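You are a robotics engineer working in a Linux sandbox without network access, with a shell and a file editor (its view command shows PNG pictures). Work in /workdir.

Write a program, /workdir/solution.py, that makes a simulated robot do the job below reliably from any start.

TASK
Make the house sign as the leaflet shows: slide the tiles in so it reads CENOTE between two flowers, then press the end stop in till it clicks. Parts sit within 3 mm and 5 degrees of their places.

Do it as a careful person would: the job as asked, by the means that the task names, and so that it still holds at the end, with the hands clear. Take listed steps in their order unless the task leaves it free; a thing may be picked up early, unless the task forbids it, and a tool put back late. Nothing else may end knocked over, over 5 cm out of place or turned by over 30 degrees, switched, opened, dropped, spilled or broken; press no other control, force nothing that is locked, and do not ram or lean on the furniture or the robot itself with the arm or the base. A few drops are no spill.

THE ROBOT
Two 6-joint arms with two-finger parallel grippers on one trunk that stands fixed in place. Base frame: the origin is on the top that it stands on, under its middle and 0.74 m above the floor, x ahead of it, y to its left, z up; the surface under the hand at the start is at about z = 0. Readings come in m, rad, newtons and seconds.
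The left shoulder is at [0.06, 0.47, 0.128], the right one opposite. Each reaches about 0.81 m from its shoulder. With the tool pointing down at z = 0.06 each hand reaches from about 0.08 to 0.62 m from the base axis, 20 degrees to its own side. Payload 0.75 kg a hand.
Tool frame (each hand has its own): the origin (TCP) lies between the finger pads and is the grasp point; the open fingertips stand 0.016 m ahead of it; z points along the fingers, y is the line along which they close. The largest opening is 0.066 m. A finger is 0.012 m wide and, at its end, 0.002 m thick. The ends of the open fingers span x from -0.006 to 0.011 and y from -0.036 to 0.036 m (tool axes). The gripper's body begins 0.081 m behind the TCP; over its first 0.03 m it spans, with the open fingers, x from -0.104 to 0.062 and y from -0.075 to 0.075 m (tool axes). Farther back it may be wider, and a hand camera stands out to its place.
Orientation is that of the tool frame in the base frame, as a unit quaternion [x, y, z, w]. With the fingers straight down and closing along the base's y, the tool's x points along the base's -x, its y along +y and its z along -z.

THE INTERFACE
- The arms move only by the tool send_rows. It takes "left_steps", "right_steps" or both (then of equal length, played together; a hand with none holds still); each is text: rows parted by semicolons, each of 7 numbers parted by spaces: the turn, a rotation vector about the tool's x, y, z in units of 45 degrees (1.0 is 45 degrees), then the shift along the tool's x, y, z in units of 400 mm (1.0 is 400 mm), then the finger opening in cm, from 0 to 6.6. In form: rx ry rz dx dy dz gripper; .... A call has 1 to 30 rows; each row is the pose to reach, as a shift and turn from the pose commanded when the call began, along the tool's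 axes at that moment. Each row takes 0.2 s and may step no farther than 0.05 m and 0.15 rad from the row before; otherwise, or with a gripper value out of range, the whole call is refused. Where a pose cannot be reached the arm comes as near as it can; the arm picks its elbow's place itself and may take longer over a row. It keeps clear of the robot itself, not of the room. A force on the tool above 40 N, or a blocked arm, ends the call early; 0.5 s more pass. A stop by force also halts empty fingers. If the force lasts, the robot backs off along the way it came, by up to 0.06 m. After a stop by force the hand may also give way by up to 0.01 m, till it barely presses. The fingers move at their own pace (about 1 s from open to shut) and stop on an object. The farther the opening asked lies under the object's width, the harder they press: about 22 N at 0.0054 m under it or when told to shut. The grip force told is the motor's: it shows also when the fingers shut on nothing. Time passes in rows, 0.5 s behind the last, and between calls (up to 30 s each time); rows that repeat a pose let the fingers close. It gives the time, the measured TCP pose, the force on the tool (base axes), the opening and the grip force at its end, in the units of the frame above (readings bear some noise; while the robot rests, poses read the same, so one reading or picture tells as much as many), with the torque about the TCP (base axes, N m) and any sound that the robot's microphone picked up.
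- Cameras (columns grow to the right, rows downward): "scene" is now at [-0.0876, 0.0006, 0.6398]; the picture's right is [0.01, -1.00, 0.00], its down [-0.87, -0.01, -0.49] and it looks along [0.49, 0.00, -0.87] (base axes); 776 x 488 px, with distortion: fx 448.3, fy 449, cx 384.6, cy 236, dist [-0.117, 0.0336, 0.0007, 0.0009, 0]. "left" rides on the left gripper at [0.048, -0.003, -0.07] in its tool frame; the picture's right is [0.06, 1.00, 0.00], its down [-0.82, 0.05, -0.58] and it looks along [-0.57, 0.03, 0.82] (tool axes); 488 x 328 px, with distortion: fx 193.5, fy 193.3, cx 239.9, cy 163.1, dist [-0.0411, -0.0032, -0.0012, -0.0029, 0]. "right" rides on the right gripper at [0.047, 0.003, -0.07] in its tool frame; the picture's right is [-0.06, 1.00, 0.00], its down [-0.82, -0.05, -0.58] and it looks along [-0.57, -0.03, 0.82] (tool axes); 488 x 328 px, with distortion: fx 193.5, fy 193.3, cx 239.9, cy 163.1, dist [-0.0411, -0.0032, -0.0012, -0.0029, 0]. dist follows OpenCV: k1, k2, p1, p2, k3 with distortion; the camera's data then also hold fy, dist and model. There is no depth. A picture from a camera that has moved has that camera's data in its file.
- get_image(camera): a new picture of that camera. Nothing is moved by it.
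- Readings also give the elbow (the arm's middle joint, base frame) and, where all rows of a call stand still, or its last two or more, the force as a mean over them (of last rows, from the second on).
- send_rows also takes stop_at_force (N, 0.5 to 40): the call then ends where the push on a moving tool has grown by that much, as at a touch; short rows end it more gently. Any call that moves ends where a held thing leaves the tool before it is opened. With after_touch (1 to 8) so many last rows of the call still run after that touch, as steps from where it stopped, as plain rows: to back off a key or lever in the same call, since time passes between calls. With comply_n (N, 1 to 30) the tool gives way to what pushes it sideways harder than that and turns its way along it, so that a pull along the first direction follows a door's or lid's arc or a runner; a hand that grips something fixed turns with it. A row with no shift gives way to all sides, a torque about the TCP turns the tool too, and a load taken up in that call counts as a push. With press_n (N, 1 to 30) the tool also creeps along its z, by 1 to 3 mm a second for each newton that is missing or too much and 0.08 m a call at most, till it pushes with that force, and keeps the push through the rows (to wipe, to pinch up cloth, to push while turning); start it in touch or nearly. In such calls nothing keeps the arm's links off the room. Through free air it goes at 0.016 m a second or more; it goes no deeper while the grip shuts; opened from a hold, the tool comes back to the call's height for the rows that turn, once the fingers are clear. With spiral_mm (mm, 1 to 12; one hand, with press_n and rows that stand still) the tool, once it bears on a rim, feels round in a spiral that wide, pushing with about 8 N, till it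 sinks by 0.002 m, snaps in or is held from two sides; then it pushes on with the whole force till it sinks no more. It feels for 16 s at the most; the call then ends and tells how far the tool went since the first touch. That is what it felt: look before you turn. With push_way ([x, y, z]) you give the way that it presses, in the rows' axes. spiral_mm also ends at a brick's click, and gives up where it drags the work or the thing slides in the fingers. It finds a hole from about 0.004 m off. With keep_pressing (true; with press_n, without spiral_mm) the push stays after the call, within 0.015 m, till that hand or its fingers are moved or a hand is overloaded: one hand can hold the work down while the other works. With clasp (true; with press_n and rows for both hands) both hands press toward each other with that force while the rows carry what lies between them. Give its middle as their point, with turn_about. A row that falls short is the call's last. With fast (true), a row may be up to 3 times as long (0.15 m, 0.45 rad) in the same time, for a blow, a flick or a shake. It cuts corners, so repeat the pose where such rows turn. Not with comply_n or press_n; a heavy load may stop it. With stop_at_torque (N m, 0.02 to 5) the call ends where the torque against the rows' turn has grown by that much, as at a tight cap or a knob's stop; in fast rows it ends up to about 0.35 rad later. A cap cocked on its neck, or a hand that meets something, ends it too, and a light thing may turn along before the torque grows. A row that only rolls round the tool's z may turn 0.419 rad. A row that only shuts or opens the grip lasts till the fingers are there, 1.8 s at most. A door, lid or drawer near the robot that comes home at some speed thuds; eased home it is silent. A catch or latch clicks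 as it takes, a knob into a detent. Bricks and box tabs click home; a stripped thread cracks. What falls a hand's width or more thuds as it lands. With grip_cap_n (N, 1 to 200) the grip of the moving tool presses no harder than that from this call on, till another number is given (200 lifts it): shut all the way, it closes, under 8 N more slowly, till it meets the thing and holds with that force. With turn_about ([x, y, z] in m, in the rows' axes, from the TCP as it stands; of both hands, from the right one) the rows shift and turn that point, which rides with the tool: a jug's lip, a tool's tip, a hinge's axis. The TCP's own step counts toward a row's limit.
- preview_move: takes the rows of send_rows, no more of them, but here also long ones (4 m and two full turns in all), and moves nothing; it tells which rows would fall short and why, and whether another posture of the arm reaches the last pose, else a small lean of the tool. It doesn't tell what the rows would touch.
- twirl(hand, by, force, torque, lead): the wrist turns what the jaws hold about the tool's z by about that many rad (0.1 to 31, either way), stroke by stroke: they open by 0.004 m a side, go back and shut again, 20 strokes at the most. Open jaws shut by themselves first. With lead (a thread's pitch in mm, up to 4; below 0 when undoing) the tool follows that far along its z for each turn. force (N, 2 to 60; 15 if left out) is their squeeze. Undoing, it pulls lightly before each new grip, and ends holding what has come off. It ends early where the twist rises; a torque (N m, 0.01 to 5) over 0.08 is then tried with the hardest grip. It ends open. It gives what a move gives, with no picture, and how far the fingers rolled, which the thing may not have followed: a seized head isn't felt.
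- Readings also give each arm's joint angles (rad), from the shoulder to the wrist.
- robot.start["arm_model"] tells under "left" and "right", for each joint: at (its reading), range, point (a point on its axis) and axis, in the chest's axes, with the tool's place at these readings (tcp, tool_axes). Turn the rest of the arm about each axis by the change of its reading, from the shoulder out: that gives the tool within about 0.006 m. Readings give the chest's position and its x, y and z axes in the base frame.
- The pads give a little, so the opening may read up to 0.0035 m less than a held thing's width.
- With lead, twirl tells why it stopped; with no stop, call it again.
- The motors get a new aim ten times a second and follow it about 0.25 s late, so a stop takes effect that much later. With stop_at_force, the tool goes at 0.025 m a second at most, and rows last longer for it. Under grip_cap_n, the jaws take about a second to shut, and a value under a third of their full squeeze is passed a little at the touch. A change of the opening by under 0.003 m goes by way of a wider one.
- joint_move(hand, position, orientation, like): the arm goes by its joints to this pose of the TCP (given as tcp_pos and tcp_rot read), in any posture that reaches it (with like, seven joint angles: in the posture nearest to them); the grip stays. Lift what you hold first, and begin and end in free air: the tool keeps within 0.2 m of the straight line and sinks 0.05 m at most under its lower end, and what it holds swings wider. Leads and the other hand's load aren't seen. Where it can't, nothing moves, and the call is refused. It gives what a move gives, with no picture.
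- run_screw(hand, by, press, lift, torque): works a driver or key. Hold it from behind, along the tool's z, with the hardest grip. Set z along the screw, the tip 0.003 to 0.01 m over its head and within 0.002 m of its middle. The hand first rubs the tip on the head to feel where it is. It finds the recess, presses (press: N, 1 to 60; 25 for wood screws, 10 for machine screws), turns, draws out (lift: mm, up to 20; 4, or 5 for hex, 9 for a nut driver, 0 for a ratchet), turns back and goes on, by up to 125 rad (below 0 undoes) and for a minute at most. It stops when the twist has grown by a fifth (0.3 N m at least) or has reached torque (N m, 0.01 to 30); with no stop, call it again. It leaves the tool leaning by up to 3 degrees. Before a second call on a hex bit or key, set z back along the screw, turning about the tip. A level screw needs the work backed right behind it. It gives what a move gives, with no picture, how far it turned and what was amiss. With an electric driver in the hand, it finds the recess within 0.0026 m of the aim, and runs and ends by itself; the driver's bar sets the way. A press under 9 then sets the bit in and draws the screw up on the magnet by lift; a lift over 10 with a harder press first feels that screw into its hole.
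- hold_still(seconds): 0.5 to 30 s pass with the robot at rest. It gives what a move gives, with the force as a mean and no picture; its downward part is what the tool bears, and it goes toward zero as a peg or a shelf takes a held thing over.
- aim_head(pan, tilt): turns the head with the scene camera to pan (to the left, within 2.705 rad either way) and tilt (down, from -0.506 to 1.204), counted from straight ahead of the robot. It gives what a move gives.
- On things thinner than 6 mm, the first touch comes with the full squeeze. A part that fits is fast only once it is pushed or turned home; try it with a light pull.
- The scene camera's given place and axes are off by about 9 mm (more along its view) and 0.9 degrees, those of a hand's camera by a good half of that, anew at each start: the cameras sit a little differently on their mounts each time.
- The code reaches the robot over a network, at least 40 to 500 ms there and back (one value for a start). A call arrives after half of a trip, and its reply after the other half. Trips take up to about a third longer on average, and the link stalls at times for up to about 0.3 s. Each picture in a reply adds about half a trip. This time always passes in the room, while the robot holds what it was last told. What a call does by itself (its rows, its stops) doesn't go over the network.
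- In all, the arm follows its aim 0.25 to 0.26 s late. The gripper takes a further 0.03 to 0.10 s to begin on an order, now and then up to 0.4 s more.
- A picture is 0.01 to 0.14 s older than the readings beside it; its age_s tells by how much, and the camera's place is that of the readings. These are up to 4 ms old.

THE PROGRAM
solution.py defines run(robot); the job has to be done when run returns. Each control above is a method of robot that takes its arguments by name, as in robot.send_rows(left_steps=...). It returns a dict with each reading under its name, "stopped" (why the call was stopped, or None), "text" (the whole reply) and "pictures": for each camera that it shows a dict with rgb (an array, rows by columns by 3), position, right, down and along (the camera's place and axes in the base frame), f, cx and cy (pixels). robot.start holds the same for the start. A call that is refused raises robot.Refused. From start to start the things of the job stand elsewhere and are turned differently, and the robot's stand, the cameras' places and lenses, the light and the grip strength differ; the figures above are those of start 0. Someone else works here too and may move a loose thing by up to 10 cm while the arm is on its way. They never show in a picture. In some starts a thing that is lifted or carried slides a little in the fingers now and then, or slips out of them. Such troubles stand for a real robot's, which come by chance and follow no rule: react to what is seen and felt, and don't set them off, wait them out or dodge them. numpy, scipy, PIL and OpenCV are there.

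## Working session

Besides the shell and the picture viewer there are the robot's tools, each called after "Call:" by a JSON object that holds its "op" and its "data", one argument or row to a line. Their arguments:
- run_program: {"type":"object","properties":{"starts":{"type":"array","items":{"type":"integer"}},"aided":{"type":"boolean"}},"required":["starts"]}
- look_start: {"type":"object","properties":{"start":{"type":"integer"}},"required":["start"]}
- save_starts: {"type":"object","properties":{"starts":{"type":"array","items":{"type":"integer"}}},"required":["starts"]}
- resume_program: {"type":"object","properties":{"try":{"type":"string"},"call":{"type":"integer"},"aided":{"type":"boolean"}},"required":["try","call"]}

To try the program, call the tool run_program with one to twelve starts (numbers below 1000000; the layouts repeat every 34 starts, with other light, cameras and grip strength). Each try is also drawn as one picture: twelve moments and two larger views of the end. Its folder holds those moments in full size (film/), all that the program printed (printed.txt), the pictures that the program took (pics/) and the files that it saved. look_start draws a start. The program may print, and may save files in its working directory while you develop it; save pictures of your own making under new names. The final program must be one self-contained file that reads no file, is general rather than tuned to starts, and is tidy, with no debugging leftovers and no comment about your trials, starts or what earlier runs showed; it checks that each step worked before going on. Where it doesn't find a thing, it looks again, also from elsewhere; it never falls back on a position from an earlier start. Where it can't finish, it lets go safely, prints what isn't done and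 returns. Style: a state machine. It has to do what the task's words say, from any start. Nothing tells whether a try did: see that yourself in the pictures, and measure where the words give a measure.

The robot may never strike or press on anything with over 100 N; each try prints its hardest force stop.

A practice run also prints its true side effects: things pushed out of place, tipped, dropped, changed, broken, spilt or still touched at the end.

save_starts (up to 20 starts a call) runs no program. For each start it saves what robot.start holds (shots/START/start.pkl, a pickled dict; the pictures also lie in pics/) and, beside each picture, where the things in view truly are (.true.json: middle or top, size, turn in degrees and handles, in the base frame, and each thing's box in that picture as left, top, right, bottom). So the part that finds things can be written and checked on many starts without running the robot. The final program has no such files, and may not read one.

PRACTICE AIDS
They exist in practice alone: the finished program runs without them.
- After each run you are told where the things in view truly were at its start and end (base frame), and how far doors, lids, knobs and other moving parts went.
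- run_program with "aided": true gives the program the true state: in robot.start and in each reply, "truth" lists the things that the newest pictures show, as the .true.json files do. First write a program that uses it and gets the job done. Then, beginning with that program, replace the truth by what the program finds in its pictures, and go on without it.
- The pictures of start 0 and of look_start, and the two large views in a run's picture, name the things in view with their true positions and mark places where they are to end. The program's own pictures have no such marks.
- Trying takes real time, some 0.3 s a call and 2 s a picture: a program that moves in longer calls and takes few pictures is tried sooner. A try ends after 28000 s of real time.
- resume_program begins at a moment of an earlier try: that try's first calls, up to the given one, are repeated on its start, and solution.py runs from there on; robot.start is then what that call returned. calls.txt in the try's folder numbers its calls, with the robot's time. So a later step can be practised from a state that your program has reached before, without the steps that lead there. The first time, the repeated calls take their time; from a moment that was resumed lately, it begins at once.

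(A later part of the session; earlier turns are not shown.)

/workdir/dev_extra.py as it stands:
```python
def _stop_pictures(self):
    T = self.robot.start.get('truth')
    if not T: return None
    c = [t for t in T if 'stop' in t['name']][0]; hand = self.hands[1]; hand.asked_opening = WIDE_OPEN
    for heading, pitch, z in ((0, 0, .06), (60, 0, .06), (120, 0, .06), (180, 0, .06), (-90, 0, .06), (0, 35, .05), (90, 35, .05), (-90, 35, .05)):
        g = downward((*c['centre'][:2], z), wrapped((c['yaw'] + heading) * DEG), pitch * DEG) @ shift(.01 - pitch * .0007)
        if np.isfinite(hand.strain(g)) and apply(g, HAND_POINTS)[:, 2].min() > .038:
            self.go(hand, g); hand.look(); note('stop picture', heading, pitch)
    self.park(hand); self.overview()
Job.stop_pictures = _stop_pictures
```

```bash
cd /workdir && cat build.sh && wc -l src/*.py dev_*.py && cat src/p1_base.py src/p2_edges.py src/p25_fingers.py
```

```text
#!/bin/bash
cd /workdir; cat $(ls src/p[0-9]*.py | python -c "import sys;print(' '.join(sorted(sys.stdin.read().split(),key=lambda f:f.split('_')[0])))") dev_tail.py dev_extra.py > solution.py; python -c "import solution"
  159 src/p1_base.py
   67 src/p25_fingers.py
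  100 src/p2_edges.py
  167 src/p3_tiles.py
   90 src/p4_frame.py
  197 src/p5_arm.py
  145 src/p6_hand.py
  394 src/p8_job.py
   10 dev_extra.py
   20 dev_log.py
   10 dev_stop_pics.py
   50 dev_tail.py
 1409 total
import functools
import itertools
from dataclasses import dataclass

import cv2
import numpy as np
from scipy import ndimage
from scipy.spatial.transform import Rotation

MM = 0.001
DEG = np.pi / 180
UP = np.array([0.0, 0.0, 1.0])


# ---------------------------------------------------------------- poses (4 x 4)

def turn(vector):
    """Rotation matrix of a rotation vector."""
    return cv2.Rodrigues(np.asarray(vector, float))[0]


def turn_vector(matrix):
    return Rotation.from_matrix(matrix[:3, :3]).as_rotvec()


def pose(position=(0, 0, 0), rotation=None):
    result = np.eye(4)
    result[:3, 3] = position
    if rotation is not None:
        result[:3, :3] = rotation
    return result


def flat_pose(x, y, z, yaw):
    return pose((x, y, z), turn((0, 0, yaw)))


def shift(x=0.0, y=0.0, z=0.0):
    return pose((x, y, z))


def spin(x=0.0, y=0.0, z=0.0):
    return pose(rotation=turn((x, y, z)))


def inverse(t):
    return pose(-t[:3, :3].T @ t[:3, 3], t[:3, :3].T)


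def apply(t, points):
    return np.asarray(points) @ t[:3, :3].T + t[:3, 3]


def nudged(t, step):
    """The pose after a small step (shift, turn) along its own axes."""
    return t @ pose(step[:3], turn(step[3:]))


def step_between(a, b):
    relative = inverse(a) @ b
    return np.r_[relative[:3, 3], turn_vector(relative)]


def yaw_of(t):
    return np.arctan2(t[1, 0], t[0, 0])


def tilt_of(t):
    return np.arccos(np.clip(t[2, 2], -1, 1))


def levelled(t):
    return flat_pose(*t[:3, 3], yaw_of(t))


def wrapped(angle, period=2 * np.pi):
    return (angle + period / 2) % period - period / 2


def gap(a, b):
    """Level distance between two poses."""
    return np.linalg.norm(a[:2, 3] - b[:2, 3])


def skew(v):
    return np.array([[0, -v[2], v[1]], [v[2], 0, -v[0]], [-v[1], v[0], 0]])


# ---------------------------------------------------------------- pictures

class View:
    """A picture with its lens and the camera's pose in the base frame."""

    def __init__(self, picture):
        self.rgb = np.asarray(picture["rgb"], np.float32)
        axes = np.array([picture["right"], picture["down"], picture["along"]]).T
        self.pose = pose(picture["position"], Rotation.from_matrix(axes).as_matrix())
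        self.lens = np.array([[picture["f"], 0, picture["cx"]],
                              [0, picture.get("fy", picture["f"]), picture["cy"]], [0, 0, 1.0]])
        self.distortion = np.array(picture.get("dist", np.zeros(5)), float)
        self.clear = np.zeros(self.rgb.shape[:2], np.float32)
        self.clear[2:-2, 2:-2] = 1

    def project(self, points):
        local = (np.asarray(points) - self.pose[:3, 3]) @ self.pose[:3, :3]
        depth = np.maximum(local[..., 2], 1e-4)
        x, y = local[..., 0] / depth, local[..., 1] / depth
        k1, k2, p1, p2, k3 = self.distortion
        r = x * x + y * y
        near = np.minimum(r, 4.0)
        gain = 1 + near * (k1 + near * (k2 + near * k3))
        u = x * gain + 2 * p1 * x * y + p2 * (near + 2 * x * x)
        v = y * gain + p1 * (near + 2 * y * y) + 2 * p2 * x * y
        pixels = np.stack([u * self.lens[0, 0] + self.lens[0, 2], v * self.lens[1, 1] + self.lens[1, 2]], -1)
        return np.where((r < 6)[..., None], pixels, -1e3)

    def rays(self, pixels):
        flat = cv2.undistortPointsIter(np.array(pixels, float).reshape(-1, 1, 2), self.lens, self.distortion,
                                       None, None, (cv2.TERM_CRITERIA_COUNT, 20, 0)).reshape(-1, 2)
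        return np.c_[flat, np.ones(len(flat))] @ self.pose[:3, :3].T

    def on_level(self, point, height):
        """Where the line of sight through a point meets a level plane."""
        eye = self.pose[:3, 3]
        return eye + (point - eye) * (height - eye[2]) / (point[2] - eye[2])

    def pixel_size(self, point):
        """Metres that a pixel covers at a point."""
        return max((point - self.pose[:3, 3]) @ self.pose[:3, 2], 0.02) / self.lens[0, 0]

    def sample(self, points, image=None):
        """Colours at a grid of points, and whether each is in plain view."""
        pixels = self.project(points).astype(np.float32)
        values = cv2.remap(self.rgb if image is None else image, pixels, None, cv2.INTER_LINEAR)
        return values, cv2.remap(self.clear, pixels, None, cv2.INTER_LINEAR) > 0.99

    def top_down(self, area, height, cell):
        """The picture laid on a level plane: rows along x, columns along y."""
        x0, x1, y0, y1 = area
        x, y = np.meshgrid(np.arange(x0, x1, cell), np.arange(y0, y1, cell), indexing="ij")
        points = np.stack([x, y, np.full_like(x, height)], -1)
        smoothing = 0.4 * cell / self.pixel_size(points.mean((0, 1)))
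        return (points, *self.sample(points, blurred(self.rgb, smoothing)))


def blurred(image, sigma):
    return cv2.GaussianBlur(image, (0, 0), sigma) if sigma > 0.25 else image


def blurred_within(image, mask, sigma):
    mask = mask.astype(np.float32)
    return blurred(image * mask, sigma) / np.maximum(blurred(mask, sigma), 1e-3)


def peaks(score, count, spacing):
    """Indices of the highest local maxima."""
    found = np.argwhere((score == ndimage.maximum_filter(score, spacing)) & (score > 0))
    return [tuple(k) for k in found[np.argsort(-score[tuple(found.T)])[:count]]]


# ---------------------------------------------------------------- fitting outlines to pictures

def edge_samples(segments, spacing):
    """Points along segments, with the way that each segment runs and its number."""
    points, ways, numbers = [], [], []
    for number, (a, b) in enumerate(np.asarray(segments, float)):
        length = np.linalg.norm(b - a)
        count = max(4, int(length / spacing))
        points.append(a + (b - a) * ((np.arange(count) + 0.5) / count)[:, None])
        ways.append(np.tile((b - a) / length, (count, 1)))
        numbers += [number] * count
    return np.concatenate(points), np.concatenate(ways), np.array(numbers)


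def seek_edges(view, image, points, ways, reach):
    """Looks across an outline for the rise of the image from its left side to its right; in colour, for any change.

    Gives each point's normal in the picture, the edge's offset along it and the rise per pixel (-1 if out of view).
    """
    pixels = view.project(points)
    along = view.project(points + 0.5 * MM * ways) - pixels
    along /= np.linalg.norm(along, axis=1)[:, None] + 1e-9
    normals = np.c_[-along[:, 1], along[:, 0]]
    offsets = np.arange(-reach - 2, reach + 2.01, 0.5)
    grid = (pixels[:, None] + offsets[None, :, None] * normals[:, None]).astype(np.float32)
    profile = sum(cv2.remap(image, grid + np.float32(side * along[:, None]), None, cv2.INTER_LINEAR)
                  for side in (-1.5, 0, 1.5)) / 3
    clear = ndimage.minimum_filter1d(cv2.remap(view.clear, grid, None, cv2.INTER_LINEAR), 7, axis=1) > 0.99
    rise = 2 * ndimage.gaussian_filter1d(profile, 1.4, axis=1, order=1, mode="nearest")
    rise = clear * (np.linalg.norm(rise, axis=2) if image.ndim == 3 else rise)
    best = (rise * np.exp(-0.5 * (offsets / (reach + 1)) ** 2))[:, 1:-1].argmax(1) + 1
    rows = np.arange(len(points))
    for _ in range(2):
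        best = np.clip(best + (rise[rows, best + 1] > rise[rows, best]) - (rise[rows, best - 1] > rise[rows, best]),
                       1, len(offsets) - 2)
    before, peak, after = (rise[rows, best + k] for k in (-1, 0, 1))
    offset = offsets[best] + 0.25 * (before - after) / np.minimum(before - 2 * peak + after, -1e-6)
    good = (peak >= np.maximum(before, after)) & clear[rows, best - 1] & clear[rows, best + 1]
    return normals, good * offset, np.where(clear[:, len(offsets) // 2], good * np.maximum(peak, 0), -1)


def edge_slopes(view, thing, local, normals):
    """How far points of a thing move across their edges, in pixels, for each small step of its pose."""
    now = view.project(apply(thing, local))
    return np.stack([((view.project(apply(nudged(thing, step), local)) - now) * normals).sum(1) / 1e-5
                     for step in np.eye(6) * 1e-5], 1)


def robust_step(slopes, offsets, weights, scale, stiffness, pull):
    """The step that best explains the offsets (pixels) while a prior pulls toward its guess."""
    step = np.zeros(slopes.shape[1])
    for width in (3 * scale, 1.5 * scale, scale, scale):
        weight = weights / (1 + ((offsets - slopes @ step) / width) ** 2) ** 2 / scale ** 2
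        information = (slopes.T * weight) @ slopes
        step = np.linalg.solve(information + stiffness, (slopes.T * weight) @ offsets + stiffness @ pull)
    return step, information


def fit_outline(view, guess, outline, images, spread, reaches):
    """Aligns a thing's edges with the picture, held near the guess by the spread of its six freedoms.

    outline(eye) lists the edges seen from a place as (start, end, name of an image that rises across them).
    Gives the pose and, for each image, how many points of its edges are in view and the share of those that fit.
    """
    thing, stiffness = guess, np.diag(1 / np.array(spread) ** 2)
    for reach in reaches:
        edges = outline(apply(inverse(thing), view.pose[:3, 3]))
        rows, shares = [], {}
        for name, image in images.items():
            points, ways, _ = edge_samples([edge[:2] for edge in edges if edge[2] == name], 2.5 * MM)
            normals, offsets, rises = seek_edges(view, image, apply(thing, points), ways @ thing[:3, :3].T, reach)
            weights = np.clip(rises, 0, 1) ** 2
            rows.append((edge_slopes(view, thing, points, normals), offsets, weights))
            count = np.sum(rises >= 0)
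            shares[name] = count, np.sum((np.abs(offsets) < 1.2) & (weights > 0.2)) / max(count, 1)
        slopes, offsets, weights = (np.concatenate(part) for part in zip(*rows))
        thing = nudged(thing, robust_step(slopes, offsets, 0.25 * weights, max(0.5, reach / 4), stiffness,
                                          step_between(thing, guess))[0])
    return thing, shares


def best_match(points, image, shape, yaws):
    """The level pose at which a pattern of weights, shape(x, y), gathers most from a top-down map."""
    cell = points[1, 0, 0] - points[0, 0, 0]
    steps = np.arange(-int(0.27 / cell), int(0.27 / cell) + 1) * cell
    dx, dy = np.meshgrid(steps, steps, indexing="ij")
    best = -np.inf, None
    for yaw in yaws:
        weights = shape(dx * np.cos(yaw) + dy * np.sin(yaw), dy * np.cos(yaw) - dx * np.sin(yaw))
        score = cv2.filter2D(image.astype(np.float32), -1, weights.astype(np.float32), borderType=cv2.BORDER_CONSTANT)
        at = np.unravel_index(score.argmax(), score.shape)
        if score[at] > best[0]:
            best = score[at], flat_pose(*points[at], yaw)
    return best


def contrast(inside, around):
    ring = around & ~inside
    return inside / inside.sum() - ring / ring.sum()

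# ---------------------------------------------------------------- the fingers in a hand's camera

# Corners of one finger's outline in tool axes, y counted from its pad: tip (two), knuckle, root.
TIP_NEAR, TIP_FAR = np.array([8.73, 0.61, 15.25]) * MM, np.array([-0.98, 0.12, 14.15]) * MM
KNUCKLE, ROOT = np.array([18.8, 23.4, -35.9]) * MM, np.array([-26.5, 7.3, -56.0]) * MM
TIP, TIP_WIDTH = np.array([3.9, 0, 14.0]) * MM, 12 * MM


def finger_outline(opening):
    """Sample points and their ways; the finger lies to the right of each, as seen in the picture."""
    parts = []
    for a, b, first, last, count in ((TIP_NEAR, KNUCKLE, 0.04, 0.7, 22), (TIP_FAR, TIP_NEAR, 0.2, 0.8, 4),
                                     (ROOT, TIP_FAR, 0.05, 0.97, 25)):
        points = a + (b - a) * np.linspace(first, last, count)[:, None] + (0, opening / 2, 0)
        ways = np.tile((b - a) / np.linalg.norm(b - a), (count, 1))
        parts += [(points, ways), (points * (1, -1, 1), ways * (-1, 1, -1))]
    return [np.concatenate(part) for part in zip(*parts)]


def fit_fingers(views, openings):
    """Where the fingers are against their reading, for views whose poses are in tool axes.

    Gives that pose and the share of the outline that was found on it.
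    """
    outlines = [finger_outline(opening) for opening in openings]
    images = [-np.sqrt(view.rgb.max(2)) for view in views]
    steps = np.arange(-16, 16.1, 2) * MM
    shifts = np.stack(np.meshgrid(steps, steps[3:-3], steps), -1).reshape(-1, 1, 3)
    score = 0
    for view, image, (points, ways) in zip(views, images, outlines):
        normals = seek_edges(view, image, points, ways, 1)[0]
        pixels, smooth = view.project(points + shifts), blurred(image, 1.5)
        inner, outer = (cv2.remap(smooth, np.float32(pixels + side * normals), None, cv2.INTER_LINEAR,
                                  borderMode=cv2.BORDER_REPLICATE) for side in (4, -4))
        score = score + np.clip(inner - outer, -1.5, 1.5).mean(1)
    fingers = pose(shifts[np.argmax(score), 0])
    stiffness = np.diag(1 / np.r_[[5 * MM] * 3, [0.3 * DEG] * 3] ** 2)
    for reach in (9, 6, 4, 2, 2):
        rows = []
        for view, image, (points, ways) in zip(views, images, outlines):
            normals, offsets, rises = seek_edges(view, image, apply(fingers, points), ways @ fingers[:3, :3].T, reach)
            rows.append((edge_slopes(view, fingers, points, normals), offsets, np.clip(rises / 0.35, 0, 1) ** 2))
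        slopes, offsets, weights = (np.concatenate(part) for part in zip(*rows))
        fingers = nudged(fingers, robust_step(slopes, offsets, 0.15 * weights, max(0.5, reach / 4), stiffness,
                                              step_between(fingers, np.eye(4)))[0])
    return fingers, np.mean((np.abs(offsets) < 0.8) & (weights > 0.3))


def hide(view, corners, margin):
    """Marks what lies behind a body with these corners as not in plain view."""
    outline = cv2.convexHull(np.round(view.project(corners)).astype(np.int32))
    cv2.fillPoly(view.clear, [outline], 0)
    cv2.polylines(view.clear, [outline], True, 0, 2 * margin + 1)


def hide_fingers(view, tool, opening):
    height, width = view.clear.shape
    corners = np.array([TIP_NEAR + 0.72 * (KNUCKLE - TIP_NEAR), TIP_NEAR, TIP_FAR, ROOT]) + (0, opening / 2, 0)
    for side in (1, -1):
        pixels = view.project(apply(tool, corners * (1, side, 1)))
        border = width / 2 * (1 + 1.2 * side)
        rest = [(pixels[-1, 0], 1.2 * height), (border, 1.2 * height), (border, pixels[0, 1] - 12)]
        outline = np.round(np.vstack([pixels, rest])).astype(np.int32)
        cv2.fillPoly(view.clear, [outline], 0)
        cv2.polylines(view.clear, [outline], True, 0, 5)
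```

```bash
cd /workdir && cat src/p3_tiles.py src/p4_frame.py
```

```text
# ---------------------------------------------------------------- tiles
# A tile's pose is that of its painted face: x to the reader's right, y to the letter's top.

TILE_WIDTH, TILE_LENGTH, TILE_THICKNESS = 48 * MM, 95 * MM, 8 * MM
RACK_FACE = 20 * MM
SIGN = "*CENOTE*"
SAME_UPSIDE_DOWN = "*NO"
WHITE, INK_BLUE, WOOD = (235, 235, 230), (35, 60, 150), (85, 68, 55)
GROUND_AND_INK = {"*": ((220, 220, 220), INK_BLUE), "C": ((40, 75, 175), WHITE), "E": ((215, 165, 20), (30, 40, 100)),
                  "N": ((40, 112, 65), WHITE), "O": ((218, 92, 25), WHITE), "T": ((162, 30, 42), WHITE)}
FACE_CELL = 0.25


def oval(first, last):
    angles = np.linspace(first, last, 41) * DEG
    return list(zip(11.9 * np.cos(angles), 22.85 * np.sin(angles)))


STROKES = {"C": [oval(44.3, 315.7)], "O": [oval(0, 360)],
           "E": [[(11.7, 22), (-9.5, 22), (-9.5, -22), (11.7, -22)], [(-9.5, 0), (7.7, 0)]],
           "N": [[(-11.1, -22.9), (-11.1, 22.9), (11.1, -22.9), (11.1, 22.9)]],
           "T": [[(-13.5, 21.8), (13.5, 21.8)], [(0, 21.8), (0, -23)]]}


@functools.cache
def tile_face(kind):
    """How much ink lies on each cell of the face (rows along y)."""
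    x, y = np.meshgrid(np.arange(-24, 24.01, FACE_CELL), np.arange(-47.5, 47.51, FACE_CELL))

    def inside(distance):
        return np.clip(0.5 - distance / FACE_CELL, 0, 1)

    def rosette(x, y, petals, root, widest, tip, half):
        angle, radius = wrapped(np.arctan2(y, x), 2 * np.pi / petals), np.hypot(x, y)
        u, v = radius * np.cos(angle), np.abs(radius * np.sin(angle))
        return inside(np.maximum((v * (widest - root) - half * (u - root)) / np.hypot(half, widest - root),
                                 (v * (tip - widest) + half * (u - tip)) / np.hypot(half, tip - widest)))

    small = (6, 0, 4.2, 4.85, 1.0)
    ink = sum(rosette(x - across, np.abs(y) - 36.1, *small) for across in (-15.36, 0, 15.36))
    if kind == "*":
        ink += rosette(x, y, 10, 4.3, 15.9, 19.9, 3.7) + 0.7 * rosette(x, np.abs(y) - 25.1, *small)
        return (ink + 0.5 * inside(np.hypot(x, y) - 3)).astype(np.float32)
    distance = np.full(x.shape, np.inf)
    for stroke in STROKES[kind]:
        for (a, b), (c, d) in zip(stroke, stroke[1:]):
            along = np.clip(((x - a) * (c - a) + (y - b) * (d - b)) / ((c - a) ** 2 + (d - b) ** 2), 0, 1)
            distance = np.minimum(distance, np.hypot(x - a - along * (c - a), y - b - along * (d - b)))
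    return (ink + inside(distance - 3.15)).astype(np.float32)


def ink_at(kind, x, y, blur):
    cells = np.stack([x / MM + 24, y / MM + 47.5], -1) / FACE_CELL
    return cv2.remap(blurred(tile_face(kind), blur / MM / FACE_CELL), cells.astype(np.float32), None, cv2.INTER_LINEAR)


def fit_tile(view, kind, guess, tilt_spread=10 * DEG, height_spread=20 * MM, blurs=(3, 1.6, 0.7)):
    """Aligns the drawn face with the picture. Gives the pose, the likeness (to 1) and the share in view."""
    pixel = view.pixel_size(guess[:3, 3])
    ground, ink = np.array(GROUND_AND_INK[kind], np.float32)
    channel = (ink - ground) / np.abs(ink - ground).sum() + np.sign((ink - ground).sum()) / 3
    image = blurred(view.rgb @ channel.astype(np.float32), 0.5)
    stiffness = np.array([0, 0, 1 / height_spread, 1 / tilt_spread, 1 / tilt_spread, 0]) ** 2 + 1
    tile, likeness, share = guess, 0.0, 0.0
    for blur in np.array(blurs) * MM:
        cell = max(0.6 * blur, min(0.8 * pixel, 1.2 * MM), 0.6 * MM)
        rim = min(1.2 * MM + pixel, 3 * MM)
        x, y = np.meshgrid(np.arange(rim - TILE_WIDTH / 2, TILE_WIDTH / 2 - rim, cell),
                           np.arange(rim - TILE_LENGTH / 2, TILE_LENGTH / 2 - rim, cell))
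        points = np.stack([x, y, 0 * x], -1)
        drawn = ink_at(kind, x, y, 0.9 * pixel)
        for _ in range(7):
            seen, clear = view.sample(apply(tile, points), image)
            share = clear.mean()
            if share < 0.3:
                return tile, 0.0, share
            seen, wanted = (blurred_within(a, clear, blur / cell) for a in (seen, drawn))
            slope_y, slope_x = (s[clear] for s in np.gradient(wanted, cell))
            seen, wanted, p = seen[clear], wanted[clear], points[clear]
            u, v = p[:, 0] / TILE_WIDTH, p[:, 1] / TILE_LENGTH
            shading = np.c_[np.ones_like(u), u, v, u * v, v * v, wanted, wanted * u, wanted * v]
            light = np.linalg.lstsq(shading, seen, rcond=None)[0]
            rest = seen - shading @ light
            plain = seen - shading[:, :5] @ np.linalg.lstsq(shading[:, :5], seen, rcond=None)[0]
            likeness = np.sqrt(max(0, 1 - rest.var() / (plain.var() + 1e-9))) * (light[5] > 0)
            sight = p - apply(inverse(tile), view.pose[:3, 3])
            slope = np.c_[slope_x, slope_y, -(slope_x * sight[:, 0] + slope_y * sight[:, 1]) / sight[:, 2]]
            slope *= -(light[5] + light[6] * u + light[7] * v)[:, None]
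            design = np.c_[slope, np.cross(p, slope), shading]
            noise = rest.std() + 1e-3
            weight = 1 / (1 + (rest / (2 * noise)) ** 2) / noise ** 2 * cell ** 2 / (12 * (blur ** 2 + pixel ** 2))
            normal, drive = (design.T * weight) @ design + 1e-9 * np.eye(14), (design.T * weight) @ rest
            normal[:6, :6] += np.diag(stiffness)
            drive[:6] += stiffness * step_between(tile, guess)
            step = np.linalg.solve(normal, drive)[:6]
            size = np.linalg.norm(step[:3]) + 0.04 * np.linalg.norm(step[3:])
            tile = nudged(tile, step * min(1, 12 * MM / (size + 1e-9)))
            if size < 0.08 * blur:
                break
    return tile, likeness, share


def tile_corners(margin=0.0, depth=0.0):
    return np.array([(x * (TILE_WIDTH / 2 + margin), y * (TILE_LENGTH / 2 + margin), -depth)
                     for x, y in ((-1, -1), (1, -1), (1, 1), (-1, 1))])


def hide_tile(view, tile):
    hide(view, apply(tile, np.r_[tile_corners(), tile_corners(depth=TILE_THICKNESS)]), 2)


def tile_candidates(view, kinds, area, height, count):
    """Likely poses of each kind of tile, by matching its colours in a top-down map."""
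    cell = 3 * MM
    points, colours, clear = view.top_down(area, height, cell)
    if clear.sum() < 100:
        return {kind: [] for kind in kinds}
    colours = np.where(clear[..., None], colours, np.median(colours[clear], 0)).astype(np.float32)
    squares = (colours ** 2).sum(-1)
    dx, dy = np.meshgrid(*[np.arange(-20, 21) * cell] * 2, indexing="ij")
    best = {kind: np.zeros(clear.shape + (2,)) for kind in kinds}
    padded = cv2.copyMakeBorder(colours, 20, 20, 20, 20, cv2.BORDER_REPLICATE)
    for yaw in np.arange(-180, 0, 10) * DEG:
        x, y = dx * np.cos(yaw) + dy * np.sin(yaw), dy * np.cos(yaw) - dx * np.sin(yaw)
        outside = np.maximum(np.abs(x) - TILE_WIDTH / 2, np.abs(y) - TILE_LENGTH / 2)
        window = (outside < 4 * MM).astype(np.float32)
        face = np.clip(0.5 - outside / cell, 0, 1)[..., None]
        spread = cv2.filter2D(squares, -1, window) - (cv2.filter2D(colours, -1, window) ** 2).sum(-1) / window.sum()
        spread = np.sqrt(np.maximum(spread, 0) + 15 ** 2 * window.sum())
        for kind in kinds:
            ground, ink = np.array(GROUND_AND_INK[kind])
            for way in (1,) if kind in SAME_UPSIDE_DOWN else (1, -1):
                drawn = ground + (ink - ground) * ink_at(kind, way * x, way * y, 2.2 * MM)[..., None]
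                drawn = face * drawn + (1 - face) * WOOD
                drawn = (drawn - drawn[window > 0].mean(0)) * window[..., None]
                drawn = (drawn / np.linalg.norm(drawn)).astype(np.float32)
                score = cv2.matchTemplate(padded, drawn, cv2.TM_CCORR) / spread
                better = score > best[kind][..., 0]
                best[kind][better, 0], best[kind][better, 1] = score[better], yaw + (way < 0) * np.pi
    return {kind: [flat_pose(*points[k], best[kind][k][1]) for k in peaks(best[kind][..., 0], count, 9)
                   if best[kind][k][0] > 0.3] for kind in kinds}


def find_tiles(view, kinds, area, height=18 * MM, count=4):
    """The tiles of those kinds in view, as (kind, pose, likeness), the surest first."""
    fits = []
    for kind, guesses in tile_candidates(view, kinds, area, height, count).items():
        for guess in guesses:
            tries = [guess @ spin(x=lean * DEG) for lean in (0, 14, -14)]
            if kind not in SAME_UPSIDE_DOWN:
                tries += [t @ spin(z=np.pi) for t in tries]
            best = None
            for start in tries:
                fit = fit_tile(view, kind, start, height_spread=5 * MM)
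                if best is None or fit[1] > best[1]:
                    best = fit
                if best[1] > 0.9:
                    break
            if best[1] > 0.72 and best[2] > 0.6 and tilt_of(best[0]) < 45 * DEG and gap(best[0], guess) < 25 * MM:
                fits.append((kind, best[0], best[1]))
    found = []
    for kind, tile, likeness in sorted(fits, key=lambda fit: -fit[2]):
        if all(gap(tile, other) > 25 * MM for _, other, _ in found) and sum(k == kind for k, _, _ in found) < SIGN.count(kind):
            found.append((kind, tile, likeness))
    return found



# ---------------------------------------------------------------- the frame and the leaflet
# The frame's pose is that of the slot's middle in its floor: x toward the mouth, y toward the scrolls.

TABLE = (0.02, 0.68, -0.56, 0.56)
FLOOR, PLATE = 10 * MM, 1.5 * MM
SLOT_X, SLOT_Y = 2.9 * MM, 15.1 * MM
LIP_END, LIP_TOP, LIP_THICKNESS, LIP_Y, RAIL_Y = -9.8 * MM, 10.5 * MM, 1 * MM, 42.9 * MM, 52.2 * MM
MOUTH_END, WALL_TOP, WALL_Y = 56.4 * MM, 4.1 * MM, 54.0 * MM
CLOSED_END = -397.4 * MM
LEAFLET_WIDTH, LEAFLET_HEIGHT, LEAFLET_LEAN = 0.42, 0.265, 20 * DEG


def warmth(rgb):
    """High on wood, low on iron and paper."""
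    return np.log((rgb[..., 0] + 8) / (rgb[..., 2] + 8))


def frame_outline(eye):
    corners = [(-SLOT_X, SLOT_Y, 0), (SLOT_X, SLOT_Y, 0), (SLOT_X, -SLOT_Y, 0), (-SLOT_X, -SLOT_Y, 0)]
    edges = [(a, b, "slot") for a, b in zip(corners, corners[1:] + corners[:1])]
    for side in (1, -1):
        lip, wall = (LIP_TOP, WALL_TOP) if side * eye[1] < RAIL_Y else (-PLATE, -PLATE)
        edges += [(*pair[::side], "rim") for pair in (
            [(CLOSED_END, side * RAIL_Y, lip), (LIP_END, side * RAIL_Y, lip)],
            [(LIP_END + 6 * MM, side * RAIL_Y, wall), (MOUTH_END, side * WALL_Y, wall)])]
        inner = LIP_TOP - LIP_THICKNESS * (side * eye[1] < LIP_Y)
        edges.append(((CLOSED_END + 0.015, side * LIP_Y, inner), (LIP_END, side * LIP_Y, inner), "lip"))
    mouth, closed = 0 if eye[0] < MOUTH_END else -PLATE, LIP_TOP if eye[0] > CLOSED_END else -PLATE
    return edges + [((MOUTH_END, 0.05, mouth), (MOUTH_END, -0.05, mouth), "end"),
                    ((CLOSED_END, -0.05, closed), (CLOSED_END, 0.05, closed), "end")]


def fit_frame(view, guess, spread, reaches, near):
    iron = -20 * warmth(view.rgb)
    images = {"rim": iron, "end": iron, "slot": -2.5 * np.sqrt(view.rgb.mean(2))}
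    if near:
        images["lip"] = 1.5 * np.sqrt(view.rgb)
    return fit_outline(view, guess, frame_outline, images, spread, reaches)


def hide_lips(view, frame):
    for side in (1, -1):
        for x in np.arange(CLOSED_END, LIP_END - 0.01, (LIP_END - CLOSED_END) / 8):
            corners = itertools.product((x, x + (LIP_END - CLOSED_END) / 8), (side * LIP_Y, side * RAIL_Y), (TILE_THICKNESS, LIP_TOP))
            hide(view, apply(frame, list(corners)), 1)


def find_frame(view, tiles, before):
    """The frame in a picture of the whole table, or None. It is taken to point the way it did before."""
    spread = (0.02, 0.02, MM, DEG / 2, DEG / 2, 3 * DEG)
    if before is not None:
        frame, shares = fit_frame(view, flat_pose(*before[:2, 3], FLOOR, yaw_of(before)), spread, (5, 3, 2), False)
        if shares["rim"][1] > 0.65 and shares["end"][1] > 0.4 and gap(frame, before) < 8 * MM:
            return levelled(frame)
    points, colours, clear = view.top_down(TABLE, FLOOR, 4 * MM)
    warm = warmth(colours)
    other = np.clip(np.abs(warm - np.median(warm[clear])) / 0.3, 0, 1) * clear
    iron = other * (colours.mean(2) < 1.3 * np.median(colours[clear].mean(1)))
    for tile in tiles:
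        iron[(abs(apply(inverse(tile), points)[..., :2]) < (TILE_WIDTH / 2, TILE_LENGTH / 2)).all(-1)] = 0.6
    half = (MOUTH_END - CLOSED_END) / 2

    def shape(x, y):
        return contrast((abs(x) < half) & (abs(y) < RAIL_Y), (abs(x) < half + 0.015) & (abs(y) < RAIL_Y + 0.015))

    for image in (iron, other):
        middle = best_match(points, image, shape, np.arange(0, 180, 3) * DEG)[1]
        guesses = [middle @ spin(z=way) @ shift(half - MOUTH_END + along) for way in (0, np.pi) for along in (0, -0.015, 0.015)]
        fits = [fit_frame(view, guess, spread, (8, 5, 3, 2), False) for guess in guesses
                if before is None or guess[:2, 0] @ before[:2, 0] > 0]
        frame, shares = max(fits, key=lambda fit: sum(share for _, share in fit[1].values()))
        if shares["rim"][1] > 0.6 and shares["end"][1] > 0.25 and (before is not None or shares["slot"][1] > 0.4):
            return levelled(frame)
    return None


def find_leaflet(view):
    """The middle of the leaflet's front foot, x toward its back, or None."""
    points, colours, clear = view.top_down((0.3, 0.7, *TABLE[2:]), 0, 4 * MM)
    table = np.median(view.top_down(TABLE, 0, 0.01)[1], (0, 1))
    paper = clear & (warmth(colours) < warmth(table) - 0.25) & (colours.mean(2) > 1.1 * table.mean())

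    def shape(x, y):
        return contrast((x > 0) & (x < 0.03) & (abs(y) < LEAFLET_WIDTH / 2),
                        (x > -0.015) & (x < 0.03) & (abs(y) < LEAFLET_WIDTH / 2 + 0.03))

    score, leaflet = best_match(points, paper, shape, np.arange(-30, 31, 1.5) * DEG)
    return leaflet if score > 0.35 else None
```

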